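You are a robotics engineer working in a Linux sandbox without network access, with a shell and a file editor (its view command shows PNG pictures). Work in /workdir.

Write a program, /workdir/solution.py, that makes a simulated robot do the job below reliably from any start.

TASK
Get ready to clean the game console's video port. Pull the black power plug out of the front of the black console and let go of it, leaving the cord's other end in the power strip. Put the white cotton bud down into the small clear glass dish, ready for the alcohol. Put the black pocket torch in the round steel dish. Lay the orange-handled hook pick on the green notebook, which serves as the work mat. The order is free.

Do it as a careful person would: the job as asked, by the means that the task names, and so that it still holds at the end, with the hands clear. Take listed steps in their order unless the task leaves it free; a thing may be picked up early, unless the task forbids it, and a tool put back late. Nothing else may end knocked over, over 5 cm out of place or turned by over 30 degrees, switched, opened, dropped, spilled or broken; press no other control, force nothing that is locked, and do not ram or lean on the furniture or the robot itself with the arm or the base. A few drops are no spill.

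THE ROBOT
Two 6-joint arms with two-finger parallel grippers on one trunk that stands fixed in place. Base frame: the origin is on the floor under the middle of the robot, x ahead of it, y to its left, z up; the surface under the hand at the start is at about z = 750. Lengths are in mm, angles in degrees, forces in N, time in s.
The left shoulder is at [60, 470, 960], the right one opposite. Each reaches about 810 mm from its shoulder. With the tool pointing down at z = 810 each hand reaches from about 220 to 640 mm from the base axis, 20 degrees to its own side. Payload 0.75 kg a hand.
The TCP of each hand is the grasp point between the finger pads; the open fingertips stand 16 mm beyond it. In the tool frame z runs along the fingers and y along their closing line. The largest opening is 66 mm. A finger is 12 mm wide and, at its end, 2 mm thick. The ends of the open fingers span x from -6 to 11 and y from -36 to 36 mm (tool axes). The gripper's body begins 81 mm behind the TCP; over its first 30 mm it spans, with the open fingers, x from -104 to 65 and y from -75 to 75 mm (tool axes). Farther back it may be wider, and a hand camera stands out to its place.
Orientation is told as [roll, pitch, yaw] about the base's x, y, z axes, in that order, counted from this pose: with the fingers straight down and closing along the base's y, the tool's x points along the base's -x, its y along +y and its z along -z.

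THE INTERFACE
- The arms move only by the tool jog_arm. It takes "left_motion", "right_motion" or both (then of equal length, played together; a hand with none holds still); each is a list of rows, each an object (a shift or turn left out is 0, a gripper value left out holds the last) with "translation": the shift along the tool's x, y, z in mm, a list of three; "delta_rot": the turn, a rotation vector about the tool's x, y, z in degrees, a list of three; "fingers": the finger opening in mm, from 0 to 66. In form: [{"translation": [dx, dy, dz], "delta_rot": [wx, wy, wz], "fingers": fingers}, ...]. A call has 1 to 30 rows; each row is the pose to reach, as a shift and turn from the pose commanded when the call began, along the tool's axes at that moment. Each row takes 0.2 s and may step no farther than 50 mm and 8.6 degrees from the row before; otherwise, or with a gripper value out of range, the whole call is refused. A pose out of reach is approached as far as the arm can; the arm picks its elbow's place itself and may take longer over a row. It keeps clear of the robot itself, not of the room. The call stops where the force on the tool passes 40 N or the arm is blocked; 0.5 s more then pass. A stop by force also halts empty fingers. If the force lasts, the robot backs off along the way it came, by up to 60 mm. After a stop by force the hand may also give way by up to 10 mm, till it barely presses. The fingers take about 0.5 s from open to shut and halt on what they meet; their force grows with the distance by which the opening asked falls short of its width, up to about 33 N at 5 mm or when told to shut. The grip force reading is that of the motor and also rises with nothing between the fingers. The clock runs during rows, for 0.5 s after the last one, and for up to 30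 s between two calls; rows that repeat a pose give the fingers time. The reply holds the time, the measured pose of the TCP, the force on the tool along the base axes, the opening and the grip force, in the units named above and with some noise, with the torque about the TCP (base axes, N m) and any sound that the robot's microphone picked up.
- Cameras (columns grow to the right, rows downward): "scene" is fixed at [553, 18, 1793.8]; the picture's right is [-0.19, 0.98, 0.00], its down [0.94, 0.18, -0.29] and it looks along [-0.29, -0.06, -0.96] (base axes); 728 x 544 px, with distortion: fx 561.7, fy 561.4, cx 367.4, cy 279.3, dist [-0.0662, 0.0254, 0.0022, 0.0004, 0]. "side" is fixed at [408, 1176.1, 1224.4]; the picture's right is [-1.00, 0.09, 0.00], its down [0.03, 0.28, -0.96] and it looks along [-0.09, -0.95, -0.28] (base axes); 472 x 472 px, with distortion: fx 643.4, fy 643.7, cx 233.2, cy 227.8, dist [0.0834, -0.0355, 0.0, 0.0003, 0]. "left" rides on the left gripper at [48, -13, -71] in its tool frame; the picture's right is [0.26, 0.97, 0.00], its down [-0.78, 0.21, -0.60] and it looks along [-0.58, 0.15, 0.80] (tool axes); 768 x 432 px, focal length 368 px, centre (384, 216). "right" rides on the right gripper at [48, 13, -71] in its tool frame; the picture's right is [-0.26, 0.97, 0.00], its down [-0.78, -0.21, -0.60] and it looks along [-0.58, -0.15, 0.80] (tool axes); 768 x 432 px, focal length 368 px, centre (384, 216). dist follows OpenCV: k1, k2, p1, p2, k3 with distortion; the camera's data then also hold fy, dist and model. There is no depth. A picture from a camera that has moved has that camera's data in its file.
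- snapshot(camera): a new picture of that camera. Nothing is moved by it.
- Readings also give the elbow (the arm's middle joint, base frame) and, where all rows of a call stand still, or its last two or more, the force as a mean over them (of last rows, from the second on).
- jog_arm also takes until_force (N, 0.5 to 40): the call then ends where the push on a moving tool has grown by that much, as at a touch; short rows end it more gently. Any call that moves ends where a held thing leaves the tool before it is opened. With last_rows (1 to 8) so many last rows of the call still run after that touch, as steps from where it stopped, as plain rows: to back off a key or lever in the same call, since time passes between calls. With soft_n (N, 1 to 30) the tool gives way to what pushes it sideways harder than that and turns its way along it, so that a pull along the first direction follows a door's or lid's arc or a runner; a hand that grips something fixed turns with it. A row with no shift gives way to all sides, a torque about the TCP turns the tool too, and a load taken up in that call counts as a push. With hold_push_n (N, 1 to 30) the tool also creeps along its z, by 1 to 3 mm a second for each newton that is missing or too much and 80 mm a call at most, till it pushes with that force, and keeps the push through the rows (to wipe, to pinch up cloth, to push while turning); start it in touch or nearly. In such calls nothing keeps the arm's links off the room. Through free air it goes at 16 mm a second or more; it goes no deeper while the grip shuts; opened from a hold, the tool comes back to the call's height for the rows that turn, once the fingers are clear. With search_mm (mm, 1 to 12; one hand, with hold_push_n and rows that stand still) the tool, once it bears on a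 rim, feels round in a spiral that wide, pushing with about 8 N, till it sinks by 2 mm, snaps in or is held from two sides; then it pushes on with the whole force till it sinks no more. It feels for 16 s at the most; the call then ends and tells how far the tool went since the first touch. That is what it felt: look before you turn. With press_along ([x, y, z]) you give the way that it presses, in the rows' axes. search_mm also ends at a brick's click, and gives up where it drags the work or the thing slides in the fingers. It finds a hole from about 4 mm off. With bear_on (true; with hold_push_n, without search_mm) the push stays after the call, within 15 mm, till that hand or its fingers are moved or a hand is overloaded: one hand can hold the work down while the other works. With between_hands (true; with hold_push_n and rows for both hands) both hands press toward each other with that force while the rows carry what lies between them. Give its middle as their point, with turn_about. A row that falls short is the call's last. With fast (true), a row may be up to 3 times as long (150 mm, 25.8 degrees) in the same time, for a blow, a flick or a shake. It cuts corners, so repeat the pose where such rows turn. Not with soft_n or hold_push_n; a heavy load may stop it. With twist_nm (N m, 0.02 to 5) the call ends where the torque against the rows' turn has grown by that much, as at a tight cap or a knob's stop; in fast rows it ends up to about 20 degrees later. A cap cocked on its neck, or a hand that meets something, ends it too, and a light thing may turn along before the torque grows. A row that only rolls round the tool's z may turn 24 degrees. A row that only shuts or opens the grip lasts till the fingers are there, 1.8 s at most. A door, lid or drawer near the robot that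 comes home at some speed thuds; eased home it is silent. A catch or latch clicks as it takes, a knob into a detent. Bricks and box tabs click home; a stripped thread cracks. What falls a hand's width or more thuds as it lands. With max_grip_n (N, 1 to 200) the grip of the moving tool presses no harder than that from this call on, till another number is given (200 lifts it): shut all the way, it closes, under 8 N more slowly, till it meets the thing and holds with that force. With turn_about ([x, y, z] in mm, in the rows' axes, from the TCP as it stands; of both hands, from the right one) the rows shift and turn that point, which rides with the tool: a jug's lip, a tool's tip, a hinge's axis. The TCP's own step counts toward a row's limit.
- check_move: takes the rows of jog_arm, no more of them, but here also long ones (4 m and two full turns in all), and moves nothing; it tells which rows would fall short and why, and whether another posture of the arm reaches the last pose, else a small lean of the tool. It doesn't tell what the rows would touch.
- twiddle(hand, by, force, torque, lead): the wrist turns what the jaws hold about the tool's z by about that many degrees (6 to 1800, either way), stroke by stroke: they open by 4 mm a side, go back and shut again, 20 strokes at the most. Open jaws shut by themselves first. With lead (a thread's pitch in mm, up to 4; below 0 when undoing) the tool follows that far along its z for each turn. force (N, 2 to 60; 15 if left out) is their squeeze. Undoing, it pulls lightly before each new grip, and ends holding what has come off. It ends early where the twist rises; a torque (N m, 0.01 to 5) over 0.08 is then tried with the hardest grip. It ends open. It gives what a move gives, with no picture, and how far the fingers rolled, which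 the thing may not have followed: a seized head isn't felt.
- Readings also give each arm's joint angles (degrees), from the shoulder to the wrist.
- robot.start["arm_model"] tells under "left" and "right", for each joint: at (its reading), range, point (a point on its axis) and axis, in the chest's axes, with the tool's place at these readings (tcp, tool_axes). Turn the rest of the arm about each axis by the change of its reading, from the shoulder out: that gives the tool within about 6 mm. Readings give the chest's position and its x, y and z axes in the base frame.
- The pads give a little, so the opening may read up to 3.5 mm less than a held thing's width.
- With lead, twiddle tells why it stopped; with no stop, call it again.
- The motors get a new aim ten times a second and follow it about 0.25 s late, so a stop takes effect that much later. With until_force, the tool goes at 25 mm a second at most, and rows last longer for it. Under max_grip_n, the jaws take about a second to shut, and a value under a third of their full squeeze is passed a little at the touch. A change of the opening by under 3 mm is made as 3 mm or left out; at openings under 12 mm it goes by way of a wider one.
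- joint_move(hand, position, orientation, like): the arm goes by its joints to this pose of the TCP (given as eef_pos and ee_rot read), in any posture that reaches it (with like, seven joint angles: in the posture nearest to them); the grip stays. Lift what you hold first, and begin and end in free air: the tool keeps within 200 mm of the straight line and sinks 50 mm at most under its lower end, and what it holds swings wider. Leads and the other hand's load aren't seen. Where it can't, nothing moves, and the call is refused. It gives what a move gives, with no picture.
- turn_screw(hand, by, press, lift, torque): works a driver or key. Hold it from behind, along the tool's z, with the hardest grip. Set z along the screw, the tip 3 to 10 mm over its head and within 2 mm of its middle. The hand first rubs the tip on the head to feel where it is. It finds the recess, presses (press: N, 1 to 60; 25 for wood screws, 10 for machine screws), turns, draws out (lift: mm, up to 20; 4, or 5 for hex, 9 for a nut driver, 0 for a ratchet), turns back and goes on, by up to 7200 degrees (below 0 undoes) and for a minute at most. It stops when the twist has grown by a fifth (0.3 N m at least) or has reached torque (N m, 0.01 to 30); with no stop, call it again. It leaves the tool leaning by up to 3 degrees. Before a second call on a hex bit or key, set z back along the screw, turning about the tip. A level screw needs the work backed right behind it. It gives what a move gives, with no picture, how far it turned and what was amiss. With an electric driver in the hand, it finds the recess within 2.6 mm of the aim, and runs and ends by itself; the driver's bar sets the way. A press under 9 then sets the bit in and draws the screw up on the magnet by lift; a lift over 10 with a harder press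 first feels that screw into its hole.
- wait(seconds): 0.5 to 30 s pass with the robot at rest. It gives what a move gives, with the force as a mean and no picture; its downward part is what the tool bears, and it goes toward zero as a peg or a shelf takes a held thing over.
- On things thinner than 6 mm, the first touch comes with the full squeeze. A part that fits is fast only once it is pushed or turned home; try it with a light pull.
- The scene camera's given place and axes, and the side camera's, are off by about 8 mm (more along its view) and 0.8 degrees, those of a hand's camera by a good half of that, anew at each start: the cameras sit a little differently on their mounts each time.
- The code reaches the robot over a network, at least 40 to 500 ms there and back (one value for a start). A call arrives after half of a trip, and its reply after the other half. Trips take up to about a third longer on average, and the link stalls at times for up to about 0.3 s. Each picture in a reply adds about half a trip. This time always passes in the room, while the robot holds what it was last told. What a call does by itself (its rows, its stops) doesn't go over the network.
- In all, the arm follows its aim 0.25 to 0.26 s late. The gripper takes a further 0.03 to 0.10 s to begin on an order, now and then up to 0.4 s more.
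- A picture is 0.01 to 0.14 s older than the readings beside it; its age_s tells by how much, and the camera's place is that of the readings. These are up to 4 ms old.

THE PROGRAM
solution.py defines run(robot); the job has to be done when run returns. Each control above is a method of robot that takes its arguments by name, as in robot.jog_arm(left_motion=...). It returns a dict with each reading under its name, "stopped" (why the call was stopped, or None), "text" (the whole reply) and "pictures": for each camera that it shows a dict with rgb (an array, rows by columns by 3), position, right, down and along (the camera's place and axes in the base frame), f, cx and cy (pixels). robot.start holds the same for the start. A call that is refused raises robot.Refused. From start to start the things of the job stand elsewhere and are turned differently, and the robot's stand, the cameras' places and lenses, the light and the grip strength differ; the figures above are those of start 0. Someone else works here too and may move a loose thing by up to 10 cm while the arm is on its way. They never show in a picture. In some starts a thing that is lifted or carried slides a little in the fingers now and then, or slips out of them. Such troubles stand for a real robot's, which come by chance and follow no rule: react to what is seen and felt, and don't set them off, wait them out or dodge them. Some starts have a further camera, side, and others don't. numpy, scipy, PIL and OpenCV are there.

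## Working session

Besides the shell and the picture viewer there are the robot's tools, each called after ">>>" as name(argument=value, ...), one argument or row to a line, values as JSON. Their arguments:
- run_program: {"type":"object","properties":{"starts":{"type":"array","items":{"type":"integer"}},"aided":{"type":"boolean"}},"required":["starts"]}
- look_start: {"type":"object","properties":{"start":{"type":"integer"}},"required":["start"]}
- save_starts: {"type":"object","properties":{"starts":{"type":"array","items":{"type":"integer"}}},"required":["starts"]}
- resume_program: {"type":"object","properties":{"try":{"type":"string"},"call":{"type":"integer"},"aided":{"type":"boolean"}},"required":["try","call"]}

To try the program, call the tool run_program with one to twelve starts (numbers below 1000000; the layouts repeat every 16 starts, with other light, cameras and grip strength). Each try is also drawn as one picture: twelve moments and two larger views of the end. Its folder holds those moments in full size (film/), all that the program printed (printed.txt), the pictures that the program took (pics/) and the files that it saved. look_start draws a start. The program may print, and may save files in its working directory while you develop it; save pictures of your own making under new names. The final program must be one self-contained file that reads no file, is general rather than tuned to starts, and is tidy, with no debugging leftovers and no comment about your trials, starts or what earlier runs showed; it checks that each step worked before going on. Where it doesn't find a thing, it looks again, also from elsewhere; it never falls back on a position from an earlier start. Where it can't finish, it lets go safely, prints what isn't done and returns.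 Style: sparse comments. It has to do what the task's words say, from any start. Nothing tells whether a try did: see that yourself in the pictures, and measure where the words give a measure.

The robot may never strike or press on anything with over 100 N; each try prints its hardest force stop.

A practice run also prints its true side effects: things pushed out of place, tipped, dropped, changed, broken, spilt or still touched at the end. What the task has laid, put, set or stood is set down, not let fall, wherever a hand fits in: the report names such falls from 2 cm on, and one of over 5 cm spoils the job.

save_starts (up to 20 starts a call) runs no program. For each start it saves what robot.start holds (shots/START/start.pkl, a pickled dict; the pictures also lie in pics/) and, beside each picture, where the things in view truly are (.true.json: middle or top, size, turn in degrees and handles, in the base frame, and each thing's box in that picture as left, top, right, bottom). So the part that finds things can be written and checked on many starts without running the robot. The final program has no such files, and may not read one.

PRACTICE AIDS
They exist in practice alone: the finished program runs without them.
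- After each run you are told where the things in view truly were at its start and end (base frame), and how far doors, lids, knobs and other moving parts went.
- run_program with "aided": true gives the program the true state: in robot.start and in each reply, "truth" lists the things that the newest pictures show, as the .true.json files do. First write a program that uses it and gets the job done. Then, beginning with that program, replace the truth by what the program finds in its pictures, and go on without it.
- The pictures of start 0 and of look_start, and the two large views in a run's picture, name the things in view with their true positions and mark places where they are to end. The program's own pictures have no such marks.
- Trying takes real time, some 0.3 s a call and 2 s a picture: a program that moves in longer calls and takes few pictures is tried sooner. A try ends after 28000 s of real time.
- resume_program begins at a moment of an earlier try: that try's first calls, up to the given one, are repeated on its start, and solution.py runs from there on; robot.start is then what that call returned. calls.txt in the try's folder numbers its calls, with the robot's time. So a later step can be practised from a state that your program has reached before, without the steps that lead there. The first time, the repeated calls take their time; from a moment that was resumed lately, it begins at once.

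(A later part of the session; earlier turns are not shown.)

```bash
cd /workdir; cat src/c_plan.py
```

```text
# ---------------------------------------------------------------- planning

@dataclass(frozen=True)
class Shape:
    """A rounded box standing on the table, its middle `ahead` and `left` of the spot where it is seen."""
    length: float
    width: float
    rounding: float
    height: float
    ahead: float = 0.0
    left: float = 0.0
    wall: float = np.inf

    def distance(self, spot, points):
        apart = points - spot.position
        local = np.stack([apart @ heading(spot.yaw) - self.ahead, apart @ heading(spot.yaw + 90) - self.left], -1)
        excess = np.abs(local) - (np.array([self.length, self.width]) / 2 - self.rounding)
        flat = norm(np.maximum(excess, 0)) + np.minimum(excess.max(-1), 0) - self.rounding
        return np.maximum(np.maximum(flat, -flat - self.wall), points[..., 2] - TABLE - self.height)

    def outline(self, spot):
        angles = np.radians(np.arange(0, 360, 15))
        around = np.stack([np.cos(angles), np.sin(angles)], -1)
        local = np.clip(1.5 * around, -1, 1) * (np.array([self.length, self.width]) / 2 - self.rounding)
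        local = local + around * (self.rounding + 6) + [self.ahead, self.left]
        flat = spot.position[:2] + local @ np.array([heading(spot.yaw)[:2], heading(spot.yaw + 90)[:2]])
        return np.vstack([np.c_[flat, np.full(len(flat), TABLE + z)] for z in (0, self.height)])


SHAPES = {"torch": Shape(110, 22, 11, 23), "pick": Shape(136, 18, 9, 18, ahead=35.5), "bud": Shape(76, 6, 3, 5),
          "notebook": Shape(210, 155, 0, 13), "steel dish": Shape(150, 150, 75, 42, wall=13),
          "glass": Shape(47, 47, 23.5, 34, wall=5), "console": Shape(220, 270, 0, 60, ahead=80, left=84)}
CONSOLE_CORNER = Shape(120, 80, 0, 56, ahead=0, left=15)
TALL_ROW = Shape(400, 600, 0, 205, ahead=145, left=-470)
PLUG_FROM_LIGHT = np.array([-43.0, -14.0])
PLUG_HEIGHT = 29.0
FLOORS = {"notebook": 13.0, "steel dish": 13.5, "glass": 5.0}
PLATFORM_FRONT, PLATFORM_TOP = 175.0, 833.0
WORK_AREA = (178, -600), (660, 450)
AREAS = {"console": ((500, -450), (850, 250))}


@dataclass(frozen=True)
class Handling:
    """The choices in taking a loose thing, the best first: finger opening, place along it, tilt and sideways lean."""
    home: str
    radius: float
    gaps: tuple
    openings: tuple
    places: tuple
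    tilts: tuple
    leans: tuple


HANDLING = {"torch": Handling("steel dish", 9.5, (13, 19.5), (40, 30), (-4, -20, -36, 38), (0, 10, 20), (0, 6, 12, 18)),
            "pick": Handling("notebook", 8.5, (11, 18.5), (36, 28), (0, -18), (0, 10, 20, 30), (0, 6, 12, 18)),
            "bud": Handling("glass", 2.5, (0.3, 5), (20, 14), (13, 19), (0, 6, 12), (0, 4, 8))}


@dataclass
class Load:
    """A thing in the fingers: its spot and its axes, x along it, in the tool frame."""
    name: str
    position: np.ndarray
    axes: np.ndarray
    opening: float = OPEN

    def fits(self, gap):
        """True for a finger gap that suits the thing where it is held; the torch is thicker at its head."""
        low, high = HANDLING[self.name].gaps
        return low <= gap <= high + 4 * (self.name == "torch" and self.position @ self.axes[:, 0] < -20)

    def corners(self):
        shape, radius = SHAPES[self.name], HANDLING[self.name].radius + 1.5
        ends = shape.ahead + np.linspace(-0.5, 0.5, 7) * shape.length
        return self.position + hull_points(ends, (-radius, radius), (-radius, radius)) @ self.axes.T

    def tool_poses(self, positions, axes):
        """The tool poses that bring the thing to these."""
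        axes = axes @ self.axes.T
        return positions - axes @ self.position, axes


class Grip(NamedTuple):
    """A way to take a thing. `midway` tells that the arm can only bring it to where the other one takes over."""
    cost: float
    position: np.ndarray
    axes: np.ndarray
    load: Load
    arm: Arm
    midway: bool = False


def fingertips(gap):
    return hull_points((-6, 11), (-gap / 2 - 2.5, gap / 2 + 2.5), (TIP,))


def hand_points(gap):
    fingers = [fingertips(gap)] + [finger_section(gap, side, z) for side in (-1, 1) for z in (TIP, 5, -8, -22, -40, -60)]
    camera = hull_points((35, 62), (-32, 0, 32), (-64,))
    body = hull_points(np.linspace(-104, 65, 7), np.linspace(-75, 75, 7), (-81, -111))
    wrist = hull_points((-45, 0, 45), (-45, 0, 45), (-160, -220))
    return np.vstack(fingers + [camera, body, wrist, hull_points((-120,), (-30, 30), (-100, -145))])


def placed(points, positions, axes):
    """Tool-frame points at each of many tool poses."""
    return positions[..., None, :] + points @ np.swapaxes(axes, -1, -2)


class Table:
    """What is known of the things on the table."""

    def __init__(self):
        self.spots = {}

    def clearance(self, points, skip=()):
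        """For each set of points, its least distance to the things and to the robot's platform."""
        gaps = [np.maximum(points[..., 0] - PLATFORM_FRONT, points[..., 2] - PLATFORM_TOP)]
        gaps += [SHAPES[name].distance(spot, points) for name, spot in self.spots.items() if name not in skip]
        if "console" in self.spots:
            gaps.append(TALL_ROW.distance(self.spots["console"], points))
        return np.min(gaps, axis=0).min(-1)

    def floor(self, position):
        """The height over the table of what a thing at this place lies on."""
        for name in ("notebook", "steel dish"):
            if name in self.spots:
                solid = replace(SHAPES[name], wall=np.inf)
                if solid.distance(self.spots[name], np.r_[position[:2], 0]) < 0:
                    return FLOORS[name]
        return 0.0

    def has_room(self, name, spot):
        """False for a place where a thing can't be, so that what was seen there is something else."""
        low, high = AREAS.get(name, WORK_AREA)
        solids = ["console"] * (name != "console") + ["steel dish", "notebook"] * (name == "glass")
        inside = (replace(SHAPES[n], wall=np.inf).distance(self.spots[n], np.r_[spot.position[:2], 0]) for n in solids if n in self.spots)
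        return bool(np.all((low < spot.position[:2]) & (spot.position[:2] < high))) and min(inside, default=1) > 0

    def strain(self, arm, positions, axes, points, skip=()):
        """A cost that rises near joint limits and obstacles, and is infinite where a pose won't do."""
        slack = np.minimum(arm.slack(positions, axes), arm.slack(positions + 60 * UP, axes))
        room = self.clearance(placed(points, positions, axes), skip)
        cost = 0.5 * np.maximum(14 - slack, 0) + 0.03 * np.maximum(14 - room, 0) ** 2 + 20 * (room < 0)
        return np.where((slack > 0) & (room > -8), cost, np.inf)

    def neighbours(self, name, within):
        outline = SHAPES[name].outline(self.spots[name])
        return [other for other, spot in self.spots.items() if other != name and SHAPES[other].distance(spot, outline).min() < within]

    def grips(self, arm, name):
        """The easiest ways for an arm to take a thing, with the hand turned either way."""
        handling, spot = HANDLING[name], self.spots[name]
        floor = arm.table + self.floor(spot.position)
        middle = np.r_[spot.position[:2], floor + handling.radius]
        skip = [name] + ["notebook"] * (self.floor(spot.position) == FLOORS["notebook"])
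        tilts, leans = (sorted({*angles, *np.negative(angles)}) for angles in (handling.tilts, handling.leans))
        tilt, lean, index = np.array(list(product(tilts, leans, range(len(handling.places))))).T
        found = []
        for yaw in (spot.yaw, spot.yaw + 180):
            own_axes = euler("Z", yaw if name == "bud" else spot.yaw)
            axes = turn(lean[:, None] * heading(yaw)) @ euler("ZY", np.c_[0 * tilt + yaw, -tilt]) @ FINGERS_DOWN
            points = middle + np.take(handling.places, index)[:, None] * own_axes[:, 0]
            ways = []
            for rank, opening in enumerate(handling.openings):
                lowest = (axes[:, 2] @ fingertips(0.8 * opening).T).min(1)
                positions = points + axes[:, :, 2] * ((floor - middle[2] - lowest) / axes[:, 2, 2])[:, None]
                costs = 6 * np.abs(tilt) / max(tilts) + 9 * np.abs(lean) / max(leans) + 2.5 * (index + rank)
                costs = costs + self.strain(arm, positions, axes, hand_points(opening), skip)
                ways += [Grip(cost, position, frame, Load(name, frame.T @ (middle - position), frame.T @ own_axes, opening), arm)
                         for cost, position, frame in zip(costs, positions, axes) if np.isfinite(cost)]
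            found += sorted(ways, key=lambda way: way.cost)[:24]
        return sorted(found, key=lambda way: way.cost)

    def home_poses(self, arm, name):
        """Poses of a thing in its place, with a cost for each."""
        handling = HANDLING[name]
        home = self.spots[handling.home]
        base = np.r_[home.position[:2], arm.table + FLOORS[handling.home] + handling.radius]
        if name == "bud":
            # Its lower end goes near the wall, or it would topple over the rim.
            yaws, slopes = np.array(list(product(np.arange(0, 360, 10), (50, 44, 56)))).T
            axes = euler("ZY", np.c_[yaws, -slopes])
            return base + 3 * UP - 11.5 * np.array([heading(y) for y in yaws]) + 35.5 * axes[:, :, 0], axes, 0.4 * np.abs(slopes - 50)
        yaws = np.arange(0, 360, 10.0)
        axes = euler("ZY", np.c_[home.yaw + yaws, 0 * yaws])
        across = np.abs(np.sin(np.radians(yaws))) * (name == "pick")
        return base - SHAPES[name].ahead * axes[:, :, 0], axes, 2 * across

    def midway_poses(self, arm, other, name):
        """Poses of a thing on the bare table from which the other arm can take it."""
        handling = HANDLING[name]
        x, y, yaws = np.array(list(product(range(220, 420, 20), range(-80, 81, 20), range(0, 360, 15))), float).T
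        positions, axes = np.c_[x, y, 0 * x + arm.table + handling.radius], euler("ZY", np.c_[yaws, 0 * yaws])
        room = self.clearance(placed(Load(name, np.zeros(3), np.eye(3)).corners(), positions, axes), [name])
        keep = room > min(20, room.max() - 5)
        positions, axes, room = positions[keep], axes[keep], room[keep]
        taking = [self.strain(other, positions + handling.places[0] * flip[0, 0] * axes[:, :, 0] + (TIP - handling.radius) * UP,
                              axes @ flip @ FINGERS_DOWN, hand_points(handling.openings[0]), [name])
                  for flip in (np.eye(3), euler("Z", 180))]
        return positions, axes, np.min(taking, axis=0) + 0.15 * np.maximum(50 - room, 0)

    def set_down(self, arm, poses, load=None, start=None):
        """The best (cost, position, axes) for the tool to bring its load to one of these poses."""
        load, start = (arm.load, arm.joints) if load is None else (load, start)
        positions, axes = load.tool_poses(*poses[:2])
        turning = np.abs(arm.inverse(positions, axes) - start)[:, 3:].sum(1)
        cost = poses[2] + 0.02 * turning + self.strain(arm, positions, axes, hand_points(load.opening), [load.name, "notebook"])
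        best = cost.argmin()
        return cost[best], positions[best], axes[best]

    def transfer(self, arms, name, like=None):
        """The best grip to bring a thing home, if there is any. It is near the attitude `like`."""
        plans, home = [], self.spots[HANDLING[name].home].position
        for arm, other in (arms, arms[::-1]):
            grips = self.grips(arm, name)
            goals = [(self.home_poses(arm, name), 0, grips)]
            if grips and norm(home - other.shoulder) < norm(home - arm.shoulder):
                goals.append((self.midway_poses(arm, other, name), 18, grips[:2]))
            for poses, extra, ways in goals:
                for way in ways:
                    cost = way.cost + extra + self.set_down(arm, poses, way.load, arm.inverse(way.position, way.axes))[0]
                    cost += 0 if like is None else 0.03 * norm(turn_vector(like.T @ way.axes))
                    plans.append(way._replace(cost=cost, midway=extra > 0))
        return min((plan for plan in plans if np.isfinite(plan.cost)), key=lambda plan: plan.cost, default=None)

    def viewpoint(self, arm, outline, distance, like, avoid=()):
        """The tool pose, if any, from which the hand's camera sees an outline best. It is near the attitude `like`."""
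        own = arm.own_view()
        rows, cols = own.hidden.shape
        middle = outline.mean(0)
        aims = own.rays(np.array(list(product((0.17, 0.33, 0.5, 0.67, 0.83), (0.18, 0.3, 0.42, 0.56)))) * [cols, rows])
        attitudes = np.array([attitude(yaw_of(-like[:, 0]) + spin, tilt) for spin in range(0, 360, 30) for tilt in (0, -15, 15, 30)] + [like])
        index, aim, scale = np.array(list(product(range(len(attitudes)), range(len(aims)), (10, 13)))).T
        axes = attitudes[index]
        rays = np.einsum("nij,nj->ni", axes, aims[aim])
        positions = middle - rays * distance * scale[:, None] / 10 - axes @ own.position
        pixels = np.rint(own.project((outline - positions[:, None]) @ axes)).astype(int)
        inside = ((pixels > 8) & (pixels < [cols - 8, rows - 8])).all(-1)
        seen = inside & (own.hidden[pixels[..., 1].clip(0, rows - 1), pixels[..., 0].clip(0, cols - 1)] == 0)
        slant = np.degrees(np.arccos(-rays[:, 2]))
        cost = 120 * (1 - seen.mean(1)) + 0.06 * norm(turn_vector(like.T @ axes)) + 0.012 * slant ** 2 + (scale - 10)
        for position in avoid:
            cost += 0.3 * np.maximum(100 - norm(positions + axes @ own.position - position), 0)
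        ahead = (positions[:, 0] > PLATFORM_FRONT) & (norm((positions - arm.shoulder)[:, :2]) > 220)
        fit = np.flatnonzero(ahead & (arm.slack(positions, axes) > 4))
        fit = fit[np.argsort(cost[fit])[:400]]
        points = placed(arm.points(), positions[fit], axes[fit])
        fit = fit[(self.clearance(points) > 20) & (points[..., 2].min(-1) > TABLE + 62)]
        return (cost[fit[0]], positions[fit[0]], axes[fit[0]]) if len(fit) else None
```

```bash
cd /workdir; cat src/d_job.py; ls dev; cat dev/build.sh dev/sumr.sh dev/tr.sh
```

```text
# ---------------------------------------------------------------- the job

# Poses as (x, y toward the arm's own side, z, yaw inward, tilt).
PARKED = (330, 540, 1020, 0, 0)
CALIBRATION = ((300, 330, 1000, 0, 0), (390, 190, 1000, 0, 0), (260, 130, 980, -28, 0), (340, 370, 950, 35, 0),
               (440, 200, 990, 15, -15), (340, 150, 900, -10, 14), (300, 60, 930, -45, 0), (400, 300, 900, 20, 0))
VIEW_DISTANCE = {"torch": 220, "pick": 220, "bud": 190, "notebook": 380, "steel dish": 290, "glass": 190, "console": 290}
SURE = {"torch": 0.6, "pick": 0.6, "bud": 0.7, "notebook": 0.6, "steel dish": 0.55, "glass": 0.55, "console": 0.45}
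GLASS_AND_BUD = Shape(80, 80, 40, 45)
PLUG_GAPS = 15.0, 26.0
PULL = 36.0


class Job:
    def __init__(self, robot):
        self.robot = robot
        readings = dict(robot.start)
        self.arms = tuple(Arm(robot, side, readings) for side in ("left", "right"))
        self.table = Table()
        self.scene = View(robot.start["pictures"]["scene"])
        self.seen_by = {}
        self.tugged = self.plug_free = False

    def other(self, arm):
        return self.arms[arm is self.arms[0]]

    def nearest(self, position):
        return min(self.arms, key=lambda arm: norm(position - arm.shoulder))

    # ------------------------------------------------------------ moving

    def posture(self, arm, pose):
        x, y, z, yaw, tilt = pose
        return np.array([x, arm.sign * y, z], float), attitude(-arm.sign * yaw, tilt)

    def travel(self, arm, position, axes, rest=1):
        """Rise as far as needed, swing over and come down to a pose."""
        points = arm.points()
        ends = (arm.pose, (position, axes))
        for height in (58, 70, 85, 110, 150, 190, 230):
            raised = [(p + max(0, TABLE + height - placed(points, p, r)[:, 2].min()) * UP, r) for p, r in ends]
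            joints = [arm.inverse(*pose) for pose in raised]
            swept = placed(points, *arm.forward(np.linspace(*joints, 30)))
            room = self.table.clearance(swept, [arm.load.name] if arm.load else [])
            if swept[..., 2].min() > TABLE + 54 and room.min() > min(16, room[0] - 2, room[-1] - 2):
                break
        if norm(raised[0][0] - ends[0][0]) > 6:
            arm.line(*raised[0], rest=0)
        sinks = norm(raised[1][0] - position) > 6
        arm.swing(joints[1], rest=0 if sinks else rest)
        if sinks:
            arm.line(position, axes, rest=rest)

    def park(self, arm):
        position, axes = self.posture(arm, PARKED)
        if norm(arm.pose[0] - position) > 40:
            self.travel(arm, position, axes)

    def go(self, arm, position, axes, rest=1):
        self.park(self.other(arm))
        self.travel(arm, position, axes, rest)

    def calibrate(self, arm):
        pictures = []
        for shift in ((0, 0, 0, 0, 0), (25, -35, 15, -12, 0)):
            for pose in CALIBRATION:
                arm.swing(arm.inverse(*self.posture(arm, np.add(pose, shift))), rest=4)
                pictures.append(arm.snapshot())
            if arm.calibrate(pictures):
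                break
        self.park(arm)
        return True

    # ------------------------------------------------------------ looking

    def overview(self):
        for arm in self.arms:
            self.park(arm)
        self.scene = View(self.robot.snapshot(camera="scene")["pictures"]["scene"])
        return True

    def stays(self, name, spot, within=16.0):
        """True if a thing is seen where it was seen before."""
        last = self.table.spots.get(name)
        return last is not None and norm((spot.position - last.position)[:2]) < within

    def sightings(self, arm, view, name, near):
        floor = self.table.floor(near) if name in HANDLING else 0.0
        spots = FINDERS[name](view, near - 175, near + 175, arm.table + floor)
        return [spot for spot in spots if self.table.has_room(name, spot)]

    def detect(self, arm, view, name, near):
        spots = self.sightings(arm, view, name, near)
        return next((spot for spot in spots if spot.score >= SURE[name] - 0.12 * self.stays(name, spot)), None)

    def in_place(self, arm, view, name):
        """True if the part of a thing that shows from just above it is where the thing was seen before."""
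        last = self.table.spots[name]
        for spot in self.sightings(arm, view, name, last.position)[:1]:
            aside = abs((spot.position - last.position) @ heading(last.yaw + 90))
            in_line = name not in HANDLING or (aside < 5 and abs(wrap(spot.yaw - last.yaw, 180)) < 8)
            return in_line and self.stays(name, spot)
        return False

    def way_clear(self, arm, view, position, axes):
        """False if a dish shows in a new place, where the hand would meet it."""
        points = placed(arm.points(), position, axes)
        return not any(spot.score > 0.3 and not self.stays(name, spot) and SHAPES[name].distance(spot, points).min() < 6
                       for name in ("steel dish", "glass") for spot in self.sightings(arm, view, name, position)[:1])

    def look(self, arm, name, guess, like=None, avoid=(), shape=None):
        """A picture of where a thing is thought to be, if the arm can take one."""
        shape = shape or (CONSOLE_CORNER if name == "console" else SHAPES[name])
        if not arm.load:
            arm.opening = OPEN
        if like is None:
            like = attitude(0 if name == "console" else yaw_of(guess.position - arm.shoulder))
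        viewpoint = self.table.viewpoint(arm, shape.outline(guess), VIEW_DISTANCE[name], like, avoid)
        if viewpoint is None:
            return None
        self.go(arm, *viewpoint[1:], rest=4)
        return arm.look()

    def guesses(self, name):
        """Places to look for a thing, the likeliest first."""
        low, high = AREAS.get(name, WORK_AREA)
        last = self.table.spots.get(name)
        if last:
            yield from [last] * 3
            self.overview()
        hints = FINDERS[name](self.scene, low, high, TABLE)
        yield from [hint for hint in hints if self.table.has_room(name, hint)][:3]
        grid = [np.array([x, y, TABLE]) for x in np.arange(low[0] + 90, high[0] - 90, 130)
                for y in np.arange(low[1] + 120, high[1] - 60, 130)]
        start = last.position if last else np.mean(grid, axis=0)
        yield from (Spot(place) for place in sorted(grid, key=lambda place: norm(place - start)))

    def locate(self, name, arm=None, like=None):
        """Find a thing with a hand's camera, close by and in full view. What has moved is looked at twice."""
        tried = []
        for guess in self.guesses(name):
            for _ in range(4):
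                seer = arm or self.nearest(guess.position)
                view = self.look(seer, name, guess, like, tried)
                if view is None:
                    break
                tried.append(view.position)
                spot = self.detect(seer, view, name, guess.position)
                if spot is None:
                    break
                if name in self.table.spots:
                    settled = self.stays(name, spot) and (spot.whole or arm is not None and arm.load)
                else:
                    settled = spot.whole and norm((spot.position - guess.position)[:2]) < 45
                if settled or spot.whole:
                    self.table.spots[name] = spot
                if settled:
                    self.seen_by[name] = seer
                    return spot
                guess = spot
        raise Missing(f"the {name} was not found")

    def known(self, name):
        return self.table.spots.get(name) or self.locate(name)

    # ------------------------------------------------------------ loose things

    def choose_grip(self, name):
        """Look at a thing and its place with the arm that suits them best, and plan how that arm takes it."""
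        home = HANDLING[name].home
        for other in self.table.neighbours(name, 130):
            if other not in self.seen_by and other != "console":
                self.locate(other)
        plan = self.table.transfer(self.arms, name)
        for _ in range(4):
            arm, like = (plan.arm, plan.axes) if plan else (None, None)
            if plan and not plan.midway and name != "bud" and self.seen_by.get(home) is not arm:
                self.locate(home, arm)
            self.locate(name, arm, like)
            plan = self.table.transfer(self.arms, name, like)
            if plan is None:
                raise Trouble(f"the {name} is out of reach")
            if plan.arm is arm and norm(turn_vector(like.T @ plan.axes)) < 45:
                return plan
        raise Trouble(f"the {name} does not stay put")

    def take(self, name):
        """Pick a thing up, and return the arm that holds it."""
        for _ in range(2):
            _, position, axes, load, arm, _ = self.choose_grip(name)
            arm.opening = load.opening
            self.go(arm, position + 50 * UP, axes, rest=3)
            view = arm.look()
            if self.in_place(arm, view, name) and self.way_clear(arm, view, position, axes):
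                break
            self.seen_by.clear()
        height = arm.touch(position, axes)
        if height > 6:
            raise Trouble(f"the fingers met something above the {name}")
        along = load.axes[:, 0]
        load.position = load.position + along * (along @ axes.T @ (position + height * UP - arm.pose[0]))
        arm.fingers(0, rest=5)
        if not load.fits(arm.gap):
            raise Trouble(f"the fingers did not shut on the {name}")
        if not self.table.floor(self.table.spots[name].position):
            arm.table += height
        arm.load = load
        arm.line(arm.pose[0] + 60 * UP, speed=12)
        self.check_hold(arm)
        return arm

    def holds(self, arm):
        return arm.gap > 0.6 * HANDLING[arm.load.name].gaps[0]

    def check_hold(self, arm):
        if not self.holds(arm):
            raise Trouble(f"the {arm.load.name} is not in the fingers")

    def forget_load(self, arm):
        position, axes = arm.pose
        middle = position + axes @ arm.load.position
        self.table.spots[arm.load.name] = Spot(np.r_[middle[:2], TABLE], yaw_of(axes @ arm.load.axes[:, 0]))
        arm.load = None

    def deliver(self, arm):
        """Put what the arm holds in its place, or else where the other arm can take over."""
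        name, table = arm.load.name, self.table
        home = HANDLING[name].home
        for _ in range(2):
            cost, position, axes = table.set_down(arm, table.home_poses(arm, name))
            if np.isfinite(cost) and (name == "bud" or self.seen_by.get(home) is not arm):
                self.locate(home, arm, attitude(yaw_of(-axes[:, 0])))
                cost, position, axes = table.set_down(arm, table.home_poses(arm, name))
            if not np.isfinite(cost):
                return self.lay_aside(arm, self.other(arm))
            if name == "bud":
                return self.stand_bud(arm, position, axes)
            self.go(arm, position + 50 * UP, axes, rest=3)
            if home == "notebook" or self.in_place(arm, arm.look(), home):
                break
            self.seen_by.clear()
        self.lay(arm, position, axes)

    def lay(self, arm, position, axes):
        self.check_hold(arm)
        if arm.touch(position, axes, above=9) > 8:
            raise Trouble(f"the {arm.load.name} met something above its place")
        self.release(arm, arm.load.opening)

    def lay_aside(self, arm, *takers):
        for taker in (*takers, arm):
            cost, position, axes = self.table.set_down(arm, self.table.midway_poses(arm, taker, arm.load.name))
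            if np.isfinite(cost):
                self.go(arm, position + 50 * UP, axes)
                return self.lay(arm, position, axes)
        raise Trouble(f"no place for the {arm.load.name} is in reach")

    def stand_bud(self, arm, position, axes):
        inward = heading(yaw_of(-axes[:, 0]))
        self.go(arm, position + 55 * UP + 9 * inward, axes)
        self.check_hold(arm)
        for height, speed in ((42, 8), (32, 6), (14, 6), (5, 4), (0, 4)):
            arm.line(position + height * UP + min(9, 0.3 * height) * inward, axes, speed, rest=2)
        self.release(arm, 16)

    def release(self, arm, opening):
        position, axes = arm.pose
        if arm.load:
            self.forget_load(arm)
        for gap in np.linspace(arm.gap + 5, max(opening, arm.gap + 12), 3):
            arm.fingers(min(gap, OPEN), rest=1)
        arm.line(position - 30 * axes[:, 2] + 25 * UP, speed=12, rest=0)

    def bud_in_glass(self):
        glass = self.locate("glass")
        arm, views = self.nearest(glass.position), []
        for _ in range(3):
            view = self.look(arm, "glass", glass, None, [v.position for v in views], GLASS_AND_BUD)
            if view is None:
                break
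            if any(leaning_bud((view, other), glass.position, arm.table) > 0.6 for other in views):
                return True
            views.append(view)
        return False

    def is_home(self, name):
        """Look whether a thing lies in its place. What was last seen far from it doesn't."""
        home = HANDLING[name].home
        if norm((self.known(name).position - self.known(home).position)[:2]) > SHAPES[home].length / 2 + 20:
            return False
        if name == "bud":
            return self.bud_in_glass()
        place, shape = self.locate(home), SHAPES[name]
        spot = self.locate(name, self.seen_by[home])
        if name == "torch":
            return norm((spot.position - place.position)[:2]) < 24
        ends = spot.position + np.outer(shape.ahead + np.array([-0.5, 0.5]) * shape.length, heading(spot.yaw))
        return replace(SHAPES[home], height=200).distance(place, ends).max() < 0

    def put_away(self, name):
        """One move toward having a thing in its place. True once it is seen there."""
        arm = next((arm for arm in self.arms if arm.load), None)
        if arm is None and self.is_home(name):
            return True
        self.deliver(arm or self.take(name))
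        return False

    # ------------------------------------------------------------ the plug

    def plug_grip(self, console):
        ahead = heading(console.yaw)
        tilts = np.arange(20, 56, 5)
        axes = np.array([attitude(console.yaw, tilt) for tilt in tilts])
        plug = (console.position + PLUG_FROM_LIGHT @ [ahead, heading(console.yaw + 90)])[:2]
        ways = []
        for arm in self.arms:
            positions = np.r_[plug, arm.table + PLUG_HEIGHT] - 9 * axes[:, :, 2]
            cost = sum(self.table.strain(arm, positions + shift, axes, hand_points(42), ["console"])
                       for shift in (0, -PULL * ahead - 16 * UP))
            ways += zip(cost + 0.1 * np.abs(tilts - 35), [arm] * len(tilts), positions, axes)
        cost, *way = min(ways, key=lambda way: way[0])
        if not np.isfinite(cost):
            raise Trouble("the plug is out of reach")
        return way

    def pull(self, arm, ahead):
        """Draw the held plug straight back, more briskly if the force limit ends a pull early."""
        start, axes = arm.pose
        for speed in (14, 20, 28, 28, 28):
            try:
                arm.line(start - PULL * ahead + 2 * UP, axes, speed)
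            except Trouble:
                arm.fingers(0)
            if arm.gap < PLUG_GAPS[0]:
                raise Trouble("the plug slipped from the fingers")
            if (start - arm.pose[0]) @ ahead > 0.7 * PULL:
                return arm.resync()
        raise Trouble("the plug does not come out")

    def unplug(self):
        """One move toward having the plug out. True once it has come free and the console's light is seen to be off."""
        console = self.known("console")
        arm = self.plug_grip(console)[0]
        view = self.look(arm, "console", console) if self.tugged else None
        dark = view is not None and console_is_dark(view, console, arm.table)
        if dark and self.plug_free:
            return True
        if not dark:
            console = self.locate("console", arm)
        arm, position, axes = self.plug_grip(console)
        ahead = heading(console.yaw)
        arm.opening = 42.0
        self.go(arm, position - 30 * axes[:, 2] + 35 * UP, axes)
        for back, speed in ((30, 12), (14, 8), (5, 5), (0, 4)):
            arm.line(position - back * axes[:, 2], axes, speed, rest=2)
        arm.fingers(0, rest=5)
        if PLUG_GAPS[0] < arm.gap < PLUG_GAPS[1]:
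            self.tugged = True
            self.pull(arm, ahead)
            lowest = (fingertips(arm.gap) @ axes[2]).min()
            arm.touch(np.r_[(position - PULL * ahead)[:2], arm.table - lowest], axes, above=5)
        elif not dark:
            raise Trouble("the fingers did not shut on the plug")
        self.plug_free = True
        self.release(arm, 42)
        return False

    # ------------------------------------------------------------ the whole

    def recover(self):
        """After trouble: find out what the hands hold, let go of anything else, and bring them into free air."""
        self.seen_by.clear()
        for arm in self.arms:
            for _ in range(3):
                try:
                    if arm.load and not self.holds(arm):
                        self.forget_load(arm)
                    low = arm.pose[0][2] < TABLE + 75
                    if low and arm.load:
                        arm.line(np.r_[arm.pose[0][:2], TABLE + 80], speed=12)
                    elif low:
                        self.release(arm, arm.gap)
                    arm.resync()
                    break
                except Trouble:
                    continue

    def persist(self, step, *args, tries=9):
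        """Repeat a step until it is seen to be done. Returns what stood in its way, if anything."""
        reason = "it did not hold"
        while tries > 0:
            tries -= 1
            try:
                if step(*args):
                    return None
            except Trouble as trouble:
                reason = str(trouble)
                tries -= 4 * isinstance(trouble, Missing)
                self.recover()
        return reason

    def empty_hands(self):
        for arm in self.arms:
            if arm.load:
                self.lay_aside(arm)
        return True

    def stand_back(self):
        for arm in self.arms:
            self.park(arm)
        return True

    def do(self):
        for arm in self.arms:
            arm.resync()
        self.persist(self.overview)
        for arm in self.arms:
            self.persist(self.calibrate, arm, tries=3)
        for name in ("console", "notebook", "steel dish", "torch", "glass", "pick", "bud"):
            self.persist(self.known, name, tries=2)
        steps = {"the torch is not in the steel dish": (self.put_away, "torch"), "the plug is not pulled": (self.unplug,),
                 "the pick is not on the notebook": (self.put_away, "pick"), "the bud is not in the glass": (self.put_away, "bud")}
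        # The second round looks at everything again and mends what has changed.
        reasons = {}
        for lack, step in [*steps.items()] * 2:
            reasons[lack] = self.persist(*step)
            self.persist(self.empty_hands, tries=3)
        self.persist(self.stand_back, tries=3)
        for lack, reason in reasons.items():
            if reason:
                print(f"Not done: {lack} ({reason}).")


def run(robot):
    Job(robot).do()
ba.py
ba2.py
build.sh
calt.py
camerr.py
chk.py
chk2.py
common.py
ds.py
fitring.py
fm.py
held.py
jt.py
lag.py
lay.py
lib0.py
mkset.py
mont.py
moves.py
pnp.py
rl.py
slide.py
stall.py
sumr.sh
tail_log.py
tail_run.py
tail_survey.py
tds.py
tglass.py
thand.py
thov.py
tips.py
tplan.py
tr.sh
tsc.py
zoom.py
zoom2.py
#!/bin/bash
cd /workdir
if [ "$1" = final ]; then cat src/*.py > solution.py; else (cat src/*.py dev/tail_log.py; echo "DEVSNAP=${1:-0}"; cat dev/tail_run.py) > solution.py; fi
python3 -c "import ast;ast.parse(open('solution.py').read())" && wc -l solution.py
#!/bin/bash
cd /workdir/runs
for d in $1*; do echo "== $d $(cat $d/printed.txt | grep -v '^$' | head -3 | cut -c1-200) looks $(grep -c 'look(' $d/trace.txt)"
grep -E "TROUBLE|STOPPED|detect.*None|calibrate.*False|Traceback|console_is_dark 0|> take|holds.*False|in_place.*False|way_clear.*False" $d/trace.txt | sed -E 's/^ *[0-9.]+ //; s/,view,/,/; s/stopped in row [0-9]+ \([a-z ]+\): //; s/\(the readings.*measured one//; s/; the commanded.*one//; s/\.[0-9]//g; s/> take/T/' | cut -c1-110 | head -${2:-25} | tr '\n' ';' ; echo; done
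#!/bin/bash
# tr.sh run from to
awk -v a=${2:-0} -v b=${3:-9999} '{c=substr($2,2)+0; if(c>=a&&c<=b) print}' /workdir/runs/$1*/trace.txt | grep -v "look(\|fingers([a-z]*,[1-9]" | sed -E 's/^ *[0-9.]+ //; s/,view,/,/; s/\[([-0-9]+)\.[0-9], ([-0-9]+)\.[0-9], ([-0-9]+)\.[0-9]\]/[\1,\2,\3]/' | awk '/detect.*None/{n++; if(n>2){next}} !/detect.*None/{if(n>2)print "   ...",n,"misses"; n=0} {print}' | cut -c1-130
```

```bash
cd /workdir; cat dev/tail_log.py dev/tail_run.py; cat dev/mkset.py dev/tds.py dev/ds.py; ls runs | tail -30; ls set | wc -l; df -h . | tail -1
```

```text
import pickle as _pk
class _Log:
    def __init__(s,robot):
        s.r=robot; s.start=robot.start; s.Refused=robot.Refused; s.log=[('start',{},s.pack(robot.start))]; s.truth={}; s.time=0; s.n=0; s.note(robot.start)
    def pack(s,d):
        d=dict(d)
        if d.get('pictures'): d['pictures']={c:dict(p,rgb=cv2.imencode('.png',np.ascontiguousarray(p['rgb']))[1]) for c,p in d['pictures'].items()}
        return d
    def note(s,d):
        s.time=d.get('time_s',s.time)
        for t in d.get('truth') or []: s.truth[t['name']]=t
    def mark(s,tag,**kw): s.log.append(('mark',dict(kw,tag=tag),{}))
    def __getattr__(s,n):
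        def f(**kw):
            d=getattr(s.r,n)(**kw); s.n+=1; s.note(d); s.log.append((n,kw,s.pack(d))); return d
        return f
    def dump(s): _pk.dump(s.log,open('log.pkl','wb'))


import time as _t, traceback as _tb
_run=run; _r=[None]; _txt=[]
def _say(*a):
    _txt.append('%6.1f c%d '%(_r[0].time,_r[0].n)+' '.join(str(x) for x in a))
def _fmt(v):
    if isinstance(v,Arm): return v.side
    if isinstance(v,Spot): return 'Spot(%.0f,%.0f|%.0f s%.2f%s)'%(*v.position[:2],v.yaw,v.score,'' if v.whole else ' part')
    if isinstance(v,View): return 'view'
    if isinstance(v,np.ndarray): return str(v.round(1).tolist()) if v.shape==(3,) else ('R(y%.0f t%.0f)'%(yaw_of(-v[:,0]),np.degrees(np.arcsin(-v[2,0]))) if v.shape==(3,3) else '..')
    if isinstance(v,(float,np.floating)): return '%.1f'%v
    if isinstance(v,(list,tuple)): return '..'
    return str(v)
def _trace(cls,n,pre=False):
    if not hasattr(cls,n): return
    f=getattr(cls,n)
    def g(s,*a,**k):
        head=n+'('+','.join(_fmt(x) for x in ((s,) if cls is Arm else ())+a)+')'
        if pre: _say('>',head)
        try: out=f(s,*a,**k)
        except Trouble as e: _say(head,'TROUBLE',e); raise
        extra=''
        if cls is Arm: extra='pos %s gap %.1f F%.0f'%(_fmt(s.pose[0]),s.gap,s.readings[s.side+'_gripper_force'])
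        if n=='calibrate' and cls is Arm: _r[0].mark('caldone',side=s.side,ok=out,errors=s.errors); extra=str(s.errors.round(1))
        if n=='look' and out is not None: _r[0].mark('looked',side=a[0].side,name=a[1],guess=a[2].position,table=a[0].table,width=a[0].width,load=a[0].load and vars(a[0].load).copy())
        if n=='in_place': _r[0].mark('looked',side=a[0].side,name='hover',guess=s.table.spots[a[2]].position,table=a[0].table,width=a[0].width,load=a[0].load and vars(a[0].load).copy())
        if not pre or out is not None: _say(head,'->',_fmt(out),extra)
        return out
    setattr(cls,n,g)
for _n in ('take','deliver','unplug','release','recover','overview','pull','lay_aside'): _trace(Job,_n,True)
for _n in ('look','detect','holds','is_home','in_place','way_clear'): _trace(Job,_n)
for _n in ('touch','fingers','calibrate'): _trace(Arm,_n)
def _ftrace(n):
    f=globals()[n]
    def g(*a):
        out=f(*a); _say(n,'%.3f'%out); return out
    globals()[n]=g
_ftrace('leaning_bud'); _ftrace('console_is_dark')
_jog=Arm.jog
def _jog2(s,*a,**k):
    out=_jog(s,*a,**k)
    if out: _say('STOPPED',s.side,out,'pos',_fmt(s.pose[0]),'gap',s.gap)
    return out
Arm.jog=_jog2
if DEVSNAP:
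    _to=Arm.touch
    def _to2(s,position,axes,*a,**k):
        if 0: _r[0].mark('looked',side=s.side,name='hover',guess=position,table=s.table,width=s.width,load=s.load and vars(s.load).copy())
        return _to(s,position,axes,*a,**k)
    Arm.touch=_to2
    _ch=Job.check_hold
    def _ch2(s,arm):
        if arm.pose[0][2]>800: arm.snapshot(); _r[0].mark('inhand',side=arm.side,name=arm.load.name,pose=arm.pose,load=vars(arm.load).copy())
        _ch(s,arm)
    Job.check_hold=_ch2
    _rel=Job.release
    def _rel2(s,arm,*a,**k):
        arm.snapshot(); _r[0].mark('before release',side=arm.side,name=arm.load and arm.load.name,pose=arm.pose,load=arm.load and vars(arm.load).copy())
        _rel(s,arm,*a,**k)
    Job.release=_rel2
def run(robot):
    r=_r[0]=_Log(robot)
    try: _run(r)
    except Exception: _txt.append(_tb.format_exc()); print('EXC',_txt[-1][-300:])
    finally: r.dump(); open('trace.txt','w').write('\n'.join(_txt)+'\n')
from rl import *
os.makedirs('/workdir/set',exist_ok=True)
for d0 in sorted(glob.glob('/workdir/runs/*/log.pkl')):
    run=d0.split('/')[-2]; out=f'/workdir/set/{run}.pkl'
    if os.path.exists(out) or int(run[:3])<6 or not runlog(run)[0][2].get('truth'): continue
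    items=[]; n=0; last=None
    for kind,kw,d,A,T,mark in replay(run):
        n+=kind not in('mark','start')
        if kind=='snapshot': 
            last=(n,kw['camera'],d['pictures'][kw['camera']],dict(T),{t['name'] for t in d.get('truth') or []})
            if kw['camera']=='scene': items.append(dict(run=run,n=n,side='scene',pic=last[2],T=dict(T),table=750.,name=None,load=None,hidden=None))
        if kind=='mark' and kw['tag']=='looked':
            a=A[kw['side']]; a.load=kw['load'] and S.Load(**kw['load']); a.opening=kw['width']
            v=a.view(unpack(last[2]))
            items.append(dict(run=run,n=last[0],side=a.side,pic=last[2],T=last[3],table=kw['table'],name=kw['name'],guess=kw['guess'],load=kw['load'] and kw['load']['name'],position=v.position,axes=v.axes,hidden=cv2.imencode('.png',v.hidden)[1]))
            a.load=None
    pickle.dump(items,open(out,'wb')); print(run,len(items))
from ds import *
# tds.py name [pat] : detector over all hand views that show the thing
name=sys.argv[1]; pat=sys.argv[2] if len(sys.argv)>2 else '*'; out=[]; rows=[]
for it in items(pat):
    if it['side']=='scene' or it['name']!=name or NAMES[name] not in it['T']: continue
    v=view(it); T=it['T']; c,yaw=true_spot(name,T); s=seen(v,name,T)
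    fl=0
    if name in S.HANDLING:
        fl=c[2]-750-S.HANDLING[name].radius
        if fl>20: continue
        fl=13 if fl>8 else 0
    sp=S.FINDERS[name](v,it['guess']-175,it['guess']+175,it['table']+fl)
    g,b=report(name,sp,T,25)
    first=sp and np.linalg.norm((sp[0].position-c)[:2])<25
    rows.append((tag(it),s,g,b,first,fl,it['side'],it['run']))
gauge={}
for t,s,g,b,first,fl,side,run in rows:
    if g and g[3] and not fl: gauge.setdefault((run,side),[]).append(g[1])
bad=0
for t,s,g,b,first,fl,side,run in rows:
    off=np.median(gauge.get((run,side),[[6,0]]),0)
    flag=(s>0.7 and (not g or g[0]<S.SURE[name]+0.08 or not first or np.linalg.norm(g[1]-off)>5 or abs(g[2])>4)) or (b>S.SURE[name]-0.05 and not first)
    bad+=flag
    if flag or '-v' in sys.argv: print(t,'seen %.2f'%s,'fl',fl,g and 's%.2f d%s yaw%.0f %s'%(g[0],(g[1]-off).round(0),g[2],'' if g[3] else 'part'),'false %.2f'%b)
sc=[g[0] for t,s,g,b,*_ in rows if g and s>0.7]
print(name,len(rows),'flagged',bad,'scores',np.percentile(sc,[0,5,50]).round(2).tolist(),'false max %.2f'%max(r[3] for r in rows))
from rl import *
def items(pat='*'):
    for f in sorted(glob.glob(f'/workdir/set/{pat}.pkl')):
        yield from pickle.load(open(f,'rb'))
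def view(it):
    if it['side']=='scene': return S.View(unpack(it['pic']))
    v=S.View(unpack(it['pic']),it['position'],it['axes']); v.hidden=cv2.imdecode(it['hidden'],cv2.IMREAD_UNCHANGED); return v
def tag(it): return '%s:%d'%(it['run'].replace('_start','s'),it['n'])
def seen(v,n,T,shape=None):
    c,yaw=true_spot(n,T); o=(shape or (S.CONSOLE_CORNER if n=='console' else S.SHAPES[n])).outline(S.Spot(c+[5,0,0],yaw)); p=np.rint(v.project(o)).astype(int); h,w=v.hidden.shape
    ok=(p[:,0]>=0)&(p[:,0]<w)&(p[:,1]>=0)&(p[:,1]<h)&((o-v.position)@v.axes[:,2]>0)
    return (ok&(v.hidden[p[:,1].clip(0,h-1),p[:,0].clip(0,w-1)]==0)).mean()
def crop(v,c,r=60,z=None,size=240,text=''):
    ch=S.Chart(v,c[2] if z is None else z,np.array(c)-r,np.array(c)+r,2*r/size); im=np.uint8(ch.rgb[:size,:size]*(0.6+0.4*ch.valid[:size,:size,None])); im=np.ascontiguousarray(im)
    cv2.putText(im,text,(2,12),0,0.4,(255,0,0),1); return im
002_start0
003_start0
003_start11
003_start7
004_start16
006_start0
007_start0
008_start17
008_start18
008_start19
008_start21
009_start18
009_start19
009_start20
009_start21
009_start22
009_start23
010_start21
010_start24
011_start24
011_start25
011_start26
011_start27
011_start28
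011_start29
011_start30
011_start31
12
/dev/vda        252G  3.9G   78G   5% /
```

```bash
cd /workdir; cat dev/tplan.py dev/tsc.py dev/mont.py dev/calt.py dev/rl.py dev/common.py; ls runs/011*29*/ | head -20; ls shots
```

```text
from rl import *
import time
rng=np.random.default_rng(0)
def setup(s):
    f=Fake(); f.start=load(s); rd=dict(f.start); A=[S.Arm(f,x,rd) for x in('left','right')]; T=truth(s); W=S.Table()
    for n in NAMES:
        if NAMES[n] in T: W.spots[n]=S.Spot(*true_spot(n,T))
    return A,W
if __name__=='__main__':
  for s in range(16):
    A,W=setup(s); o=[]; t0=time.time()
    for n in S.HANDLING:
        p=W.transfer(A,n)
        if p is None: o.append(n+' NONE'); continue
        c,pos,ax,ld,a,relay=p
        o.append('%s %s%s c%.0f off%.0f'%(n,a.side[0],'+relay' if relay else '',c,np.degrees(np.arccos(-ax[2,2]))))
        if relay:
            b=A[1-A.index(a)]; c2,p2,a2=W.set_down(a,W.midway_poses(a,b,n),ld,a.inverse(pos,ax)); q=p2+a2@ld.position
            W.spots[n]=S.Spot(q,S.yaw_of((a2@ld.axes)[:,0])); p=W.transfer(A,n); o.append('(%d,%d)'%tuple(q[:2])+(' NONE' if p is None else ' %s%s c%.0f'%(p[4].side[0],'+relay' if p[5] else '',p[0])))
        del W.spots[n]
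    print(s,' | '.join(o),'%.1fs'%(time.time()-t0))
from rl import *
import time
names=sys.argv[1].split(',') if len(sys.argv)>1 else list(NAMES)
starts=sorted(int(x) for x in os.listdir('/workdir/shots'))
for n in names:
    out=[];t0=time.time()
    for s in starts:
        v=S.View(load(s)['pictures']['scene']); T=truth(s)
        lo,hi=((180,-620),(680,460)) if n!='console' else ((500,-450),(900,250))
        g,b=report(n,S.FINDERS[n](v,lo,hi,750.),T,40)
        out.append('%d:%s/%.2f'%(s,'--' if g is None else '%.2f'%g[0]+('!' if abs(g[2])>8 else ''),b))
    print(n,'%.1fs'%((time.time()-t0)/len(starts)),' '.join(out))
import sys
from rl import *
want=[int(c) for c in sys.argv[2].split(',')]; sc=float(sys.argv[3]) if len(sys.argv)>3 else 0.66
n=0; ims={}
for kind,kw,d in runlog(sys.argv[1]):
    n+=kind not in('mark','start')
    if kind=='snapshot' and n in want:
        im=cv2.resize(unpack(d['pictures'][kw['camera']])['rgb'],None,fx=sc,fy=sc,interpolation=cv2.INTER_AREA); cv2.putText(im,str(n),(5,18),0,0.6,(255,0,0),2); ims[n]=im
ims=[ims[n] for n in want if n in ims]
save('m',grid(ims,min(len(ims),int(sys.argv[4]) if len(sys.argv)>4 else 3)))
from rl import *
import time
for run in sys.argv[1:]:
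  P=[]
  for kind,kw,d,A,T,mark in replay(run):
    if kind=='snapshot' and mark and mark['tag']=='cal': P.append(unpack(d['pictures'][kw['camera']]))
    if kind=='mark' and kw['tag']=='caldone':
        a=A[kw['side']]; o=S.feature_tracks
        def ft(v):
            s=o(v); print(len(s),np.bincount(s[:,0].astype(int)),end=' '); return s
        S.feature_tracks=ft; t=time.time(); print(run,a.side,a.calibrate(P),a.errors,'%.1fs'%(time.time()-t)); S.feature_tracks=o
        save('cal_'+a.side,cv2.resize(grid([p['rgb'] for p in P],4),None,fx=.45,fy=.45,interpolation=cv2.INTER_AREA)); P=[]
import sys,os; sys.path.insert(0,'/workdir')
from common import *
np.set_printoptions(suppress=True,linewidth=200,precision=1)
import types
def source():
    m=types.ModuleType('S'); sys.modules['S']=m
    exec(compile(''.join(open(f).read() for f in sorted(glob.glob('/workdir/src/*.py'))),'S','exec'),m.__dict__); return m
S=source()
def unpack(p): return dict(p,rgb=cv2.imdecode(p['rgb'],cv2.IMREAD_COLOR))
class Fake: pass
def replay(run):
    """yields (kind, kw, reply, arms, truth, mark)"""
    L=runlog(run); f=Fake(); f.start=dict(L[0][2]); f.start['pictures']={c:unpack(p) for c,p in f.start['pictures'].items()}
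    rd=dict(f.start); A={s:S.Arm(f,s,rd) for s in('left','right')}; T={}; mark=None
    for kind,kw,d in L:
        for t in d.get('truth') or []: T[t['name']]=t
        if 'left_eef_pos' in d: rd.update(d)
        if kind=='mark':
            mark=kw
            if kw['tag']=='caldone': A[kw['side']].errors=kw['errors']
        yield kind,kw,d,A,T,mark
NAMES={'torch':'pocket torch','pick':'hook pick','bud':'cotton bud','notebook':'notebook','steel dish':'steel parts dish','glass':'small glass dish','console':'console power plug'}
def true_spot(n,T):
    t=T[NAMES[n]]; c=np.array(t['centre'],float); yaw=t['yaw']
    if n=='pick': c=c-35.5*S.heading(yaw)
    if n=='console': c=c+[43,14,0]; yaw=0
    if n=='notebook': yaw+=90
    return c,yaw
def report(n,spots,T,tol):
    c,yaw=true_spot(n,T); d=[np.linalg.norm((s.position-c)[:2]) for s in spots]
    good=[(s,k) for k,(s,e) in enumerate(zip(spots,d)) if e<tol]; bad=[s.score for s,e in zip(spots,d) if e>=tol]
    if not good: return None,max(bad+[0])
    s=good[0][0]; return (s.score,(s.position-c)[:2],0 if n in('glass','steel dish') else S.wrap(s.yaw-yaw,360 if n in('pick','torch') else 180),s.whole),max(bad+[0])
import pickle, json, glob, numpy as np, cv2
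def load(s):
    return pickle.load(open(f'/workdir/shots/{s}/start.pkl','rb'))
def truth(s):
    T={}
    for f in glob.glob(f'/workdir/shots/{s}/pics/*.true.json'):
        for t in json.load(open(f))['things']: T.setdefault(t['name'],t)
    return T
def save(name,rgb): cv2.imwrite(f'/workdir/view/{name}.png',np.ascontiguousarray(rgb[...,::-1]))
def grid(ims,n):
    h=max(i.shape[0] for i in ims); w=max(i.shape[1] for i in ims)
    ims=[np.pad(i,((0,h-i.shape[0]),(0,w-i.shape[1]),(0,0))) for i in ims]
    while len(ims)%n: ims.append(np.zeros_like(ims[0]))
    return np.vstack([np.hstack(ims[i:i+n]) for i in range(0,len(ims),n)])
def runlog(r):
    return pickle.load(open(glob.glob(f'/workdir/runs/{r}*/log.pkl')[0],'rb'))
def pics(L):
    return [(tag,c,p,d) for tag,d in L for c,p in d.get('pictures',{}).items()]
calls.txt
film
film.png
log.pkl
pics
printed.txt
solution.py
trace.txt
0
1
10
11
12
13
14
15
17
18
19
2
20
21
22
23
24
25
26
27
28
29
3
30
31
32
33
34
35
36
4
5
6
7
8
9
```

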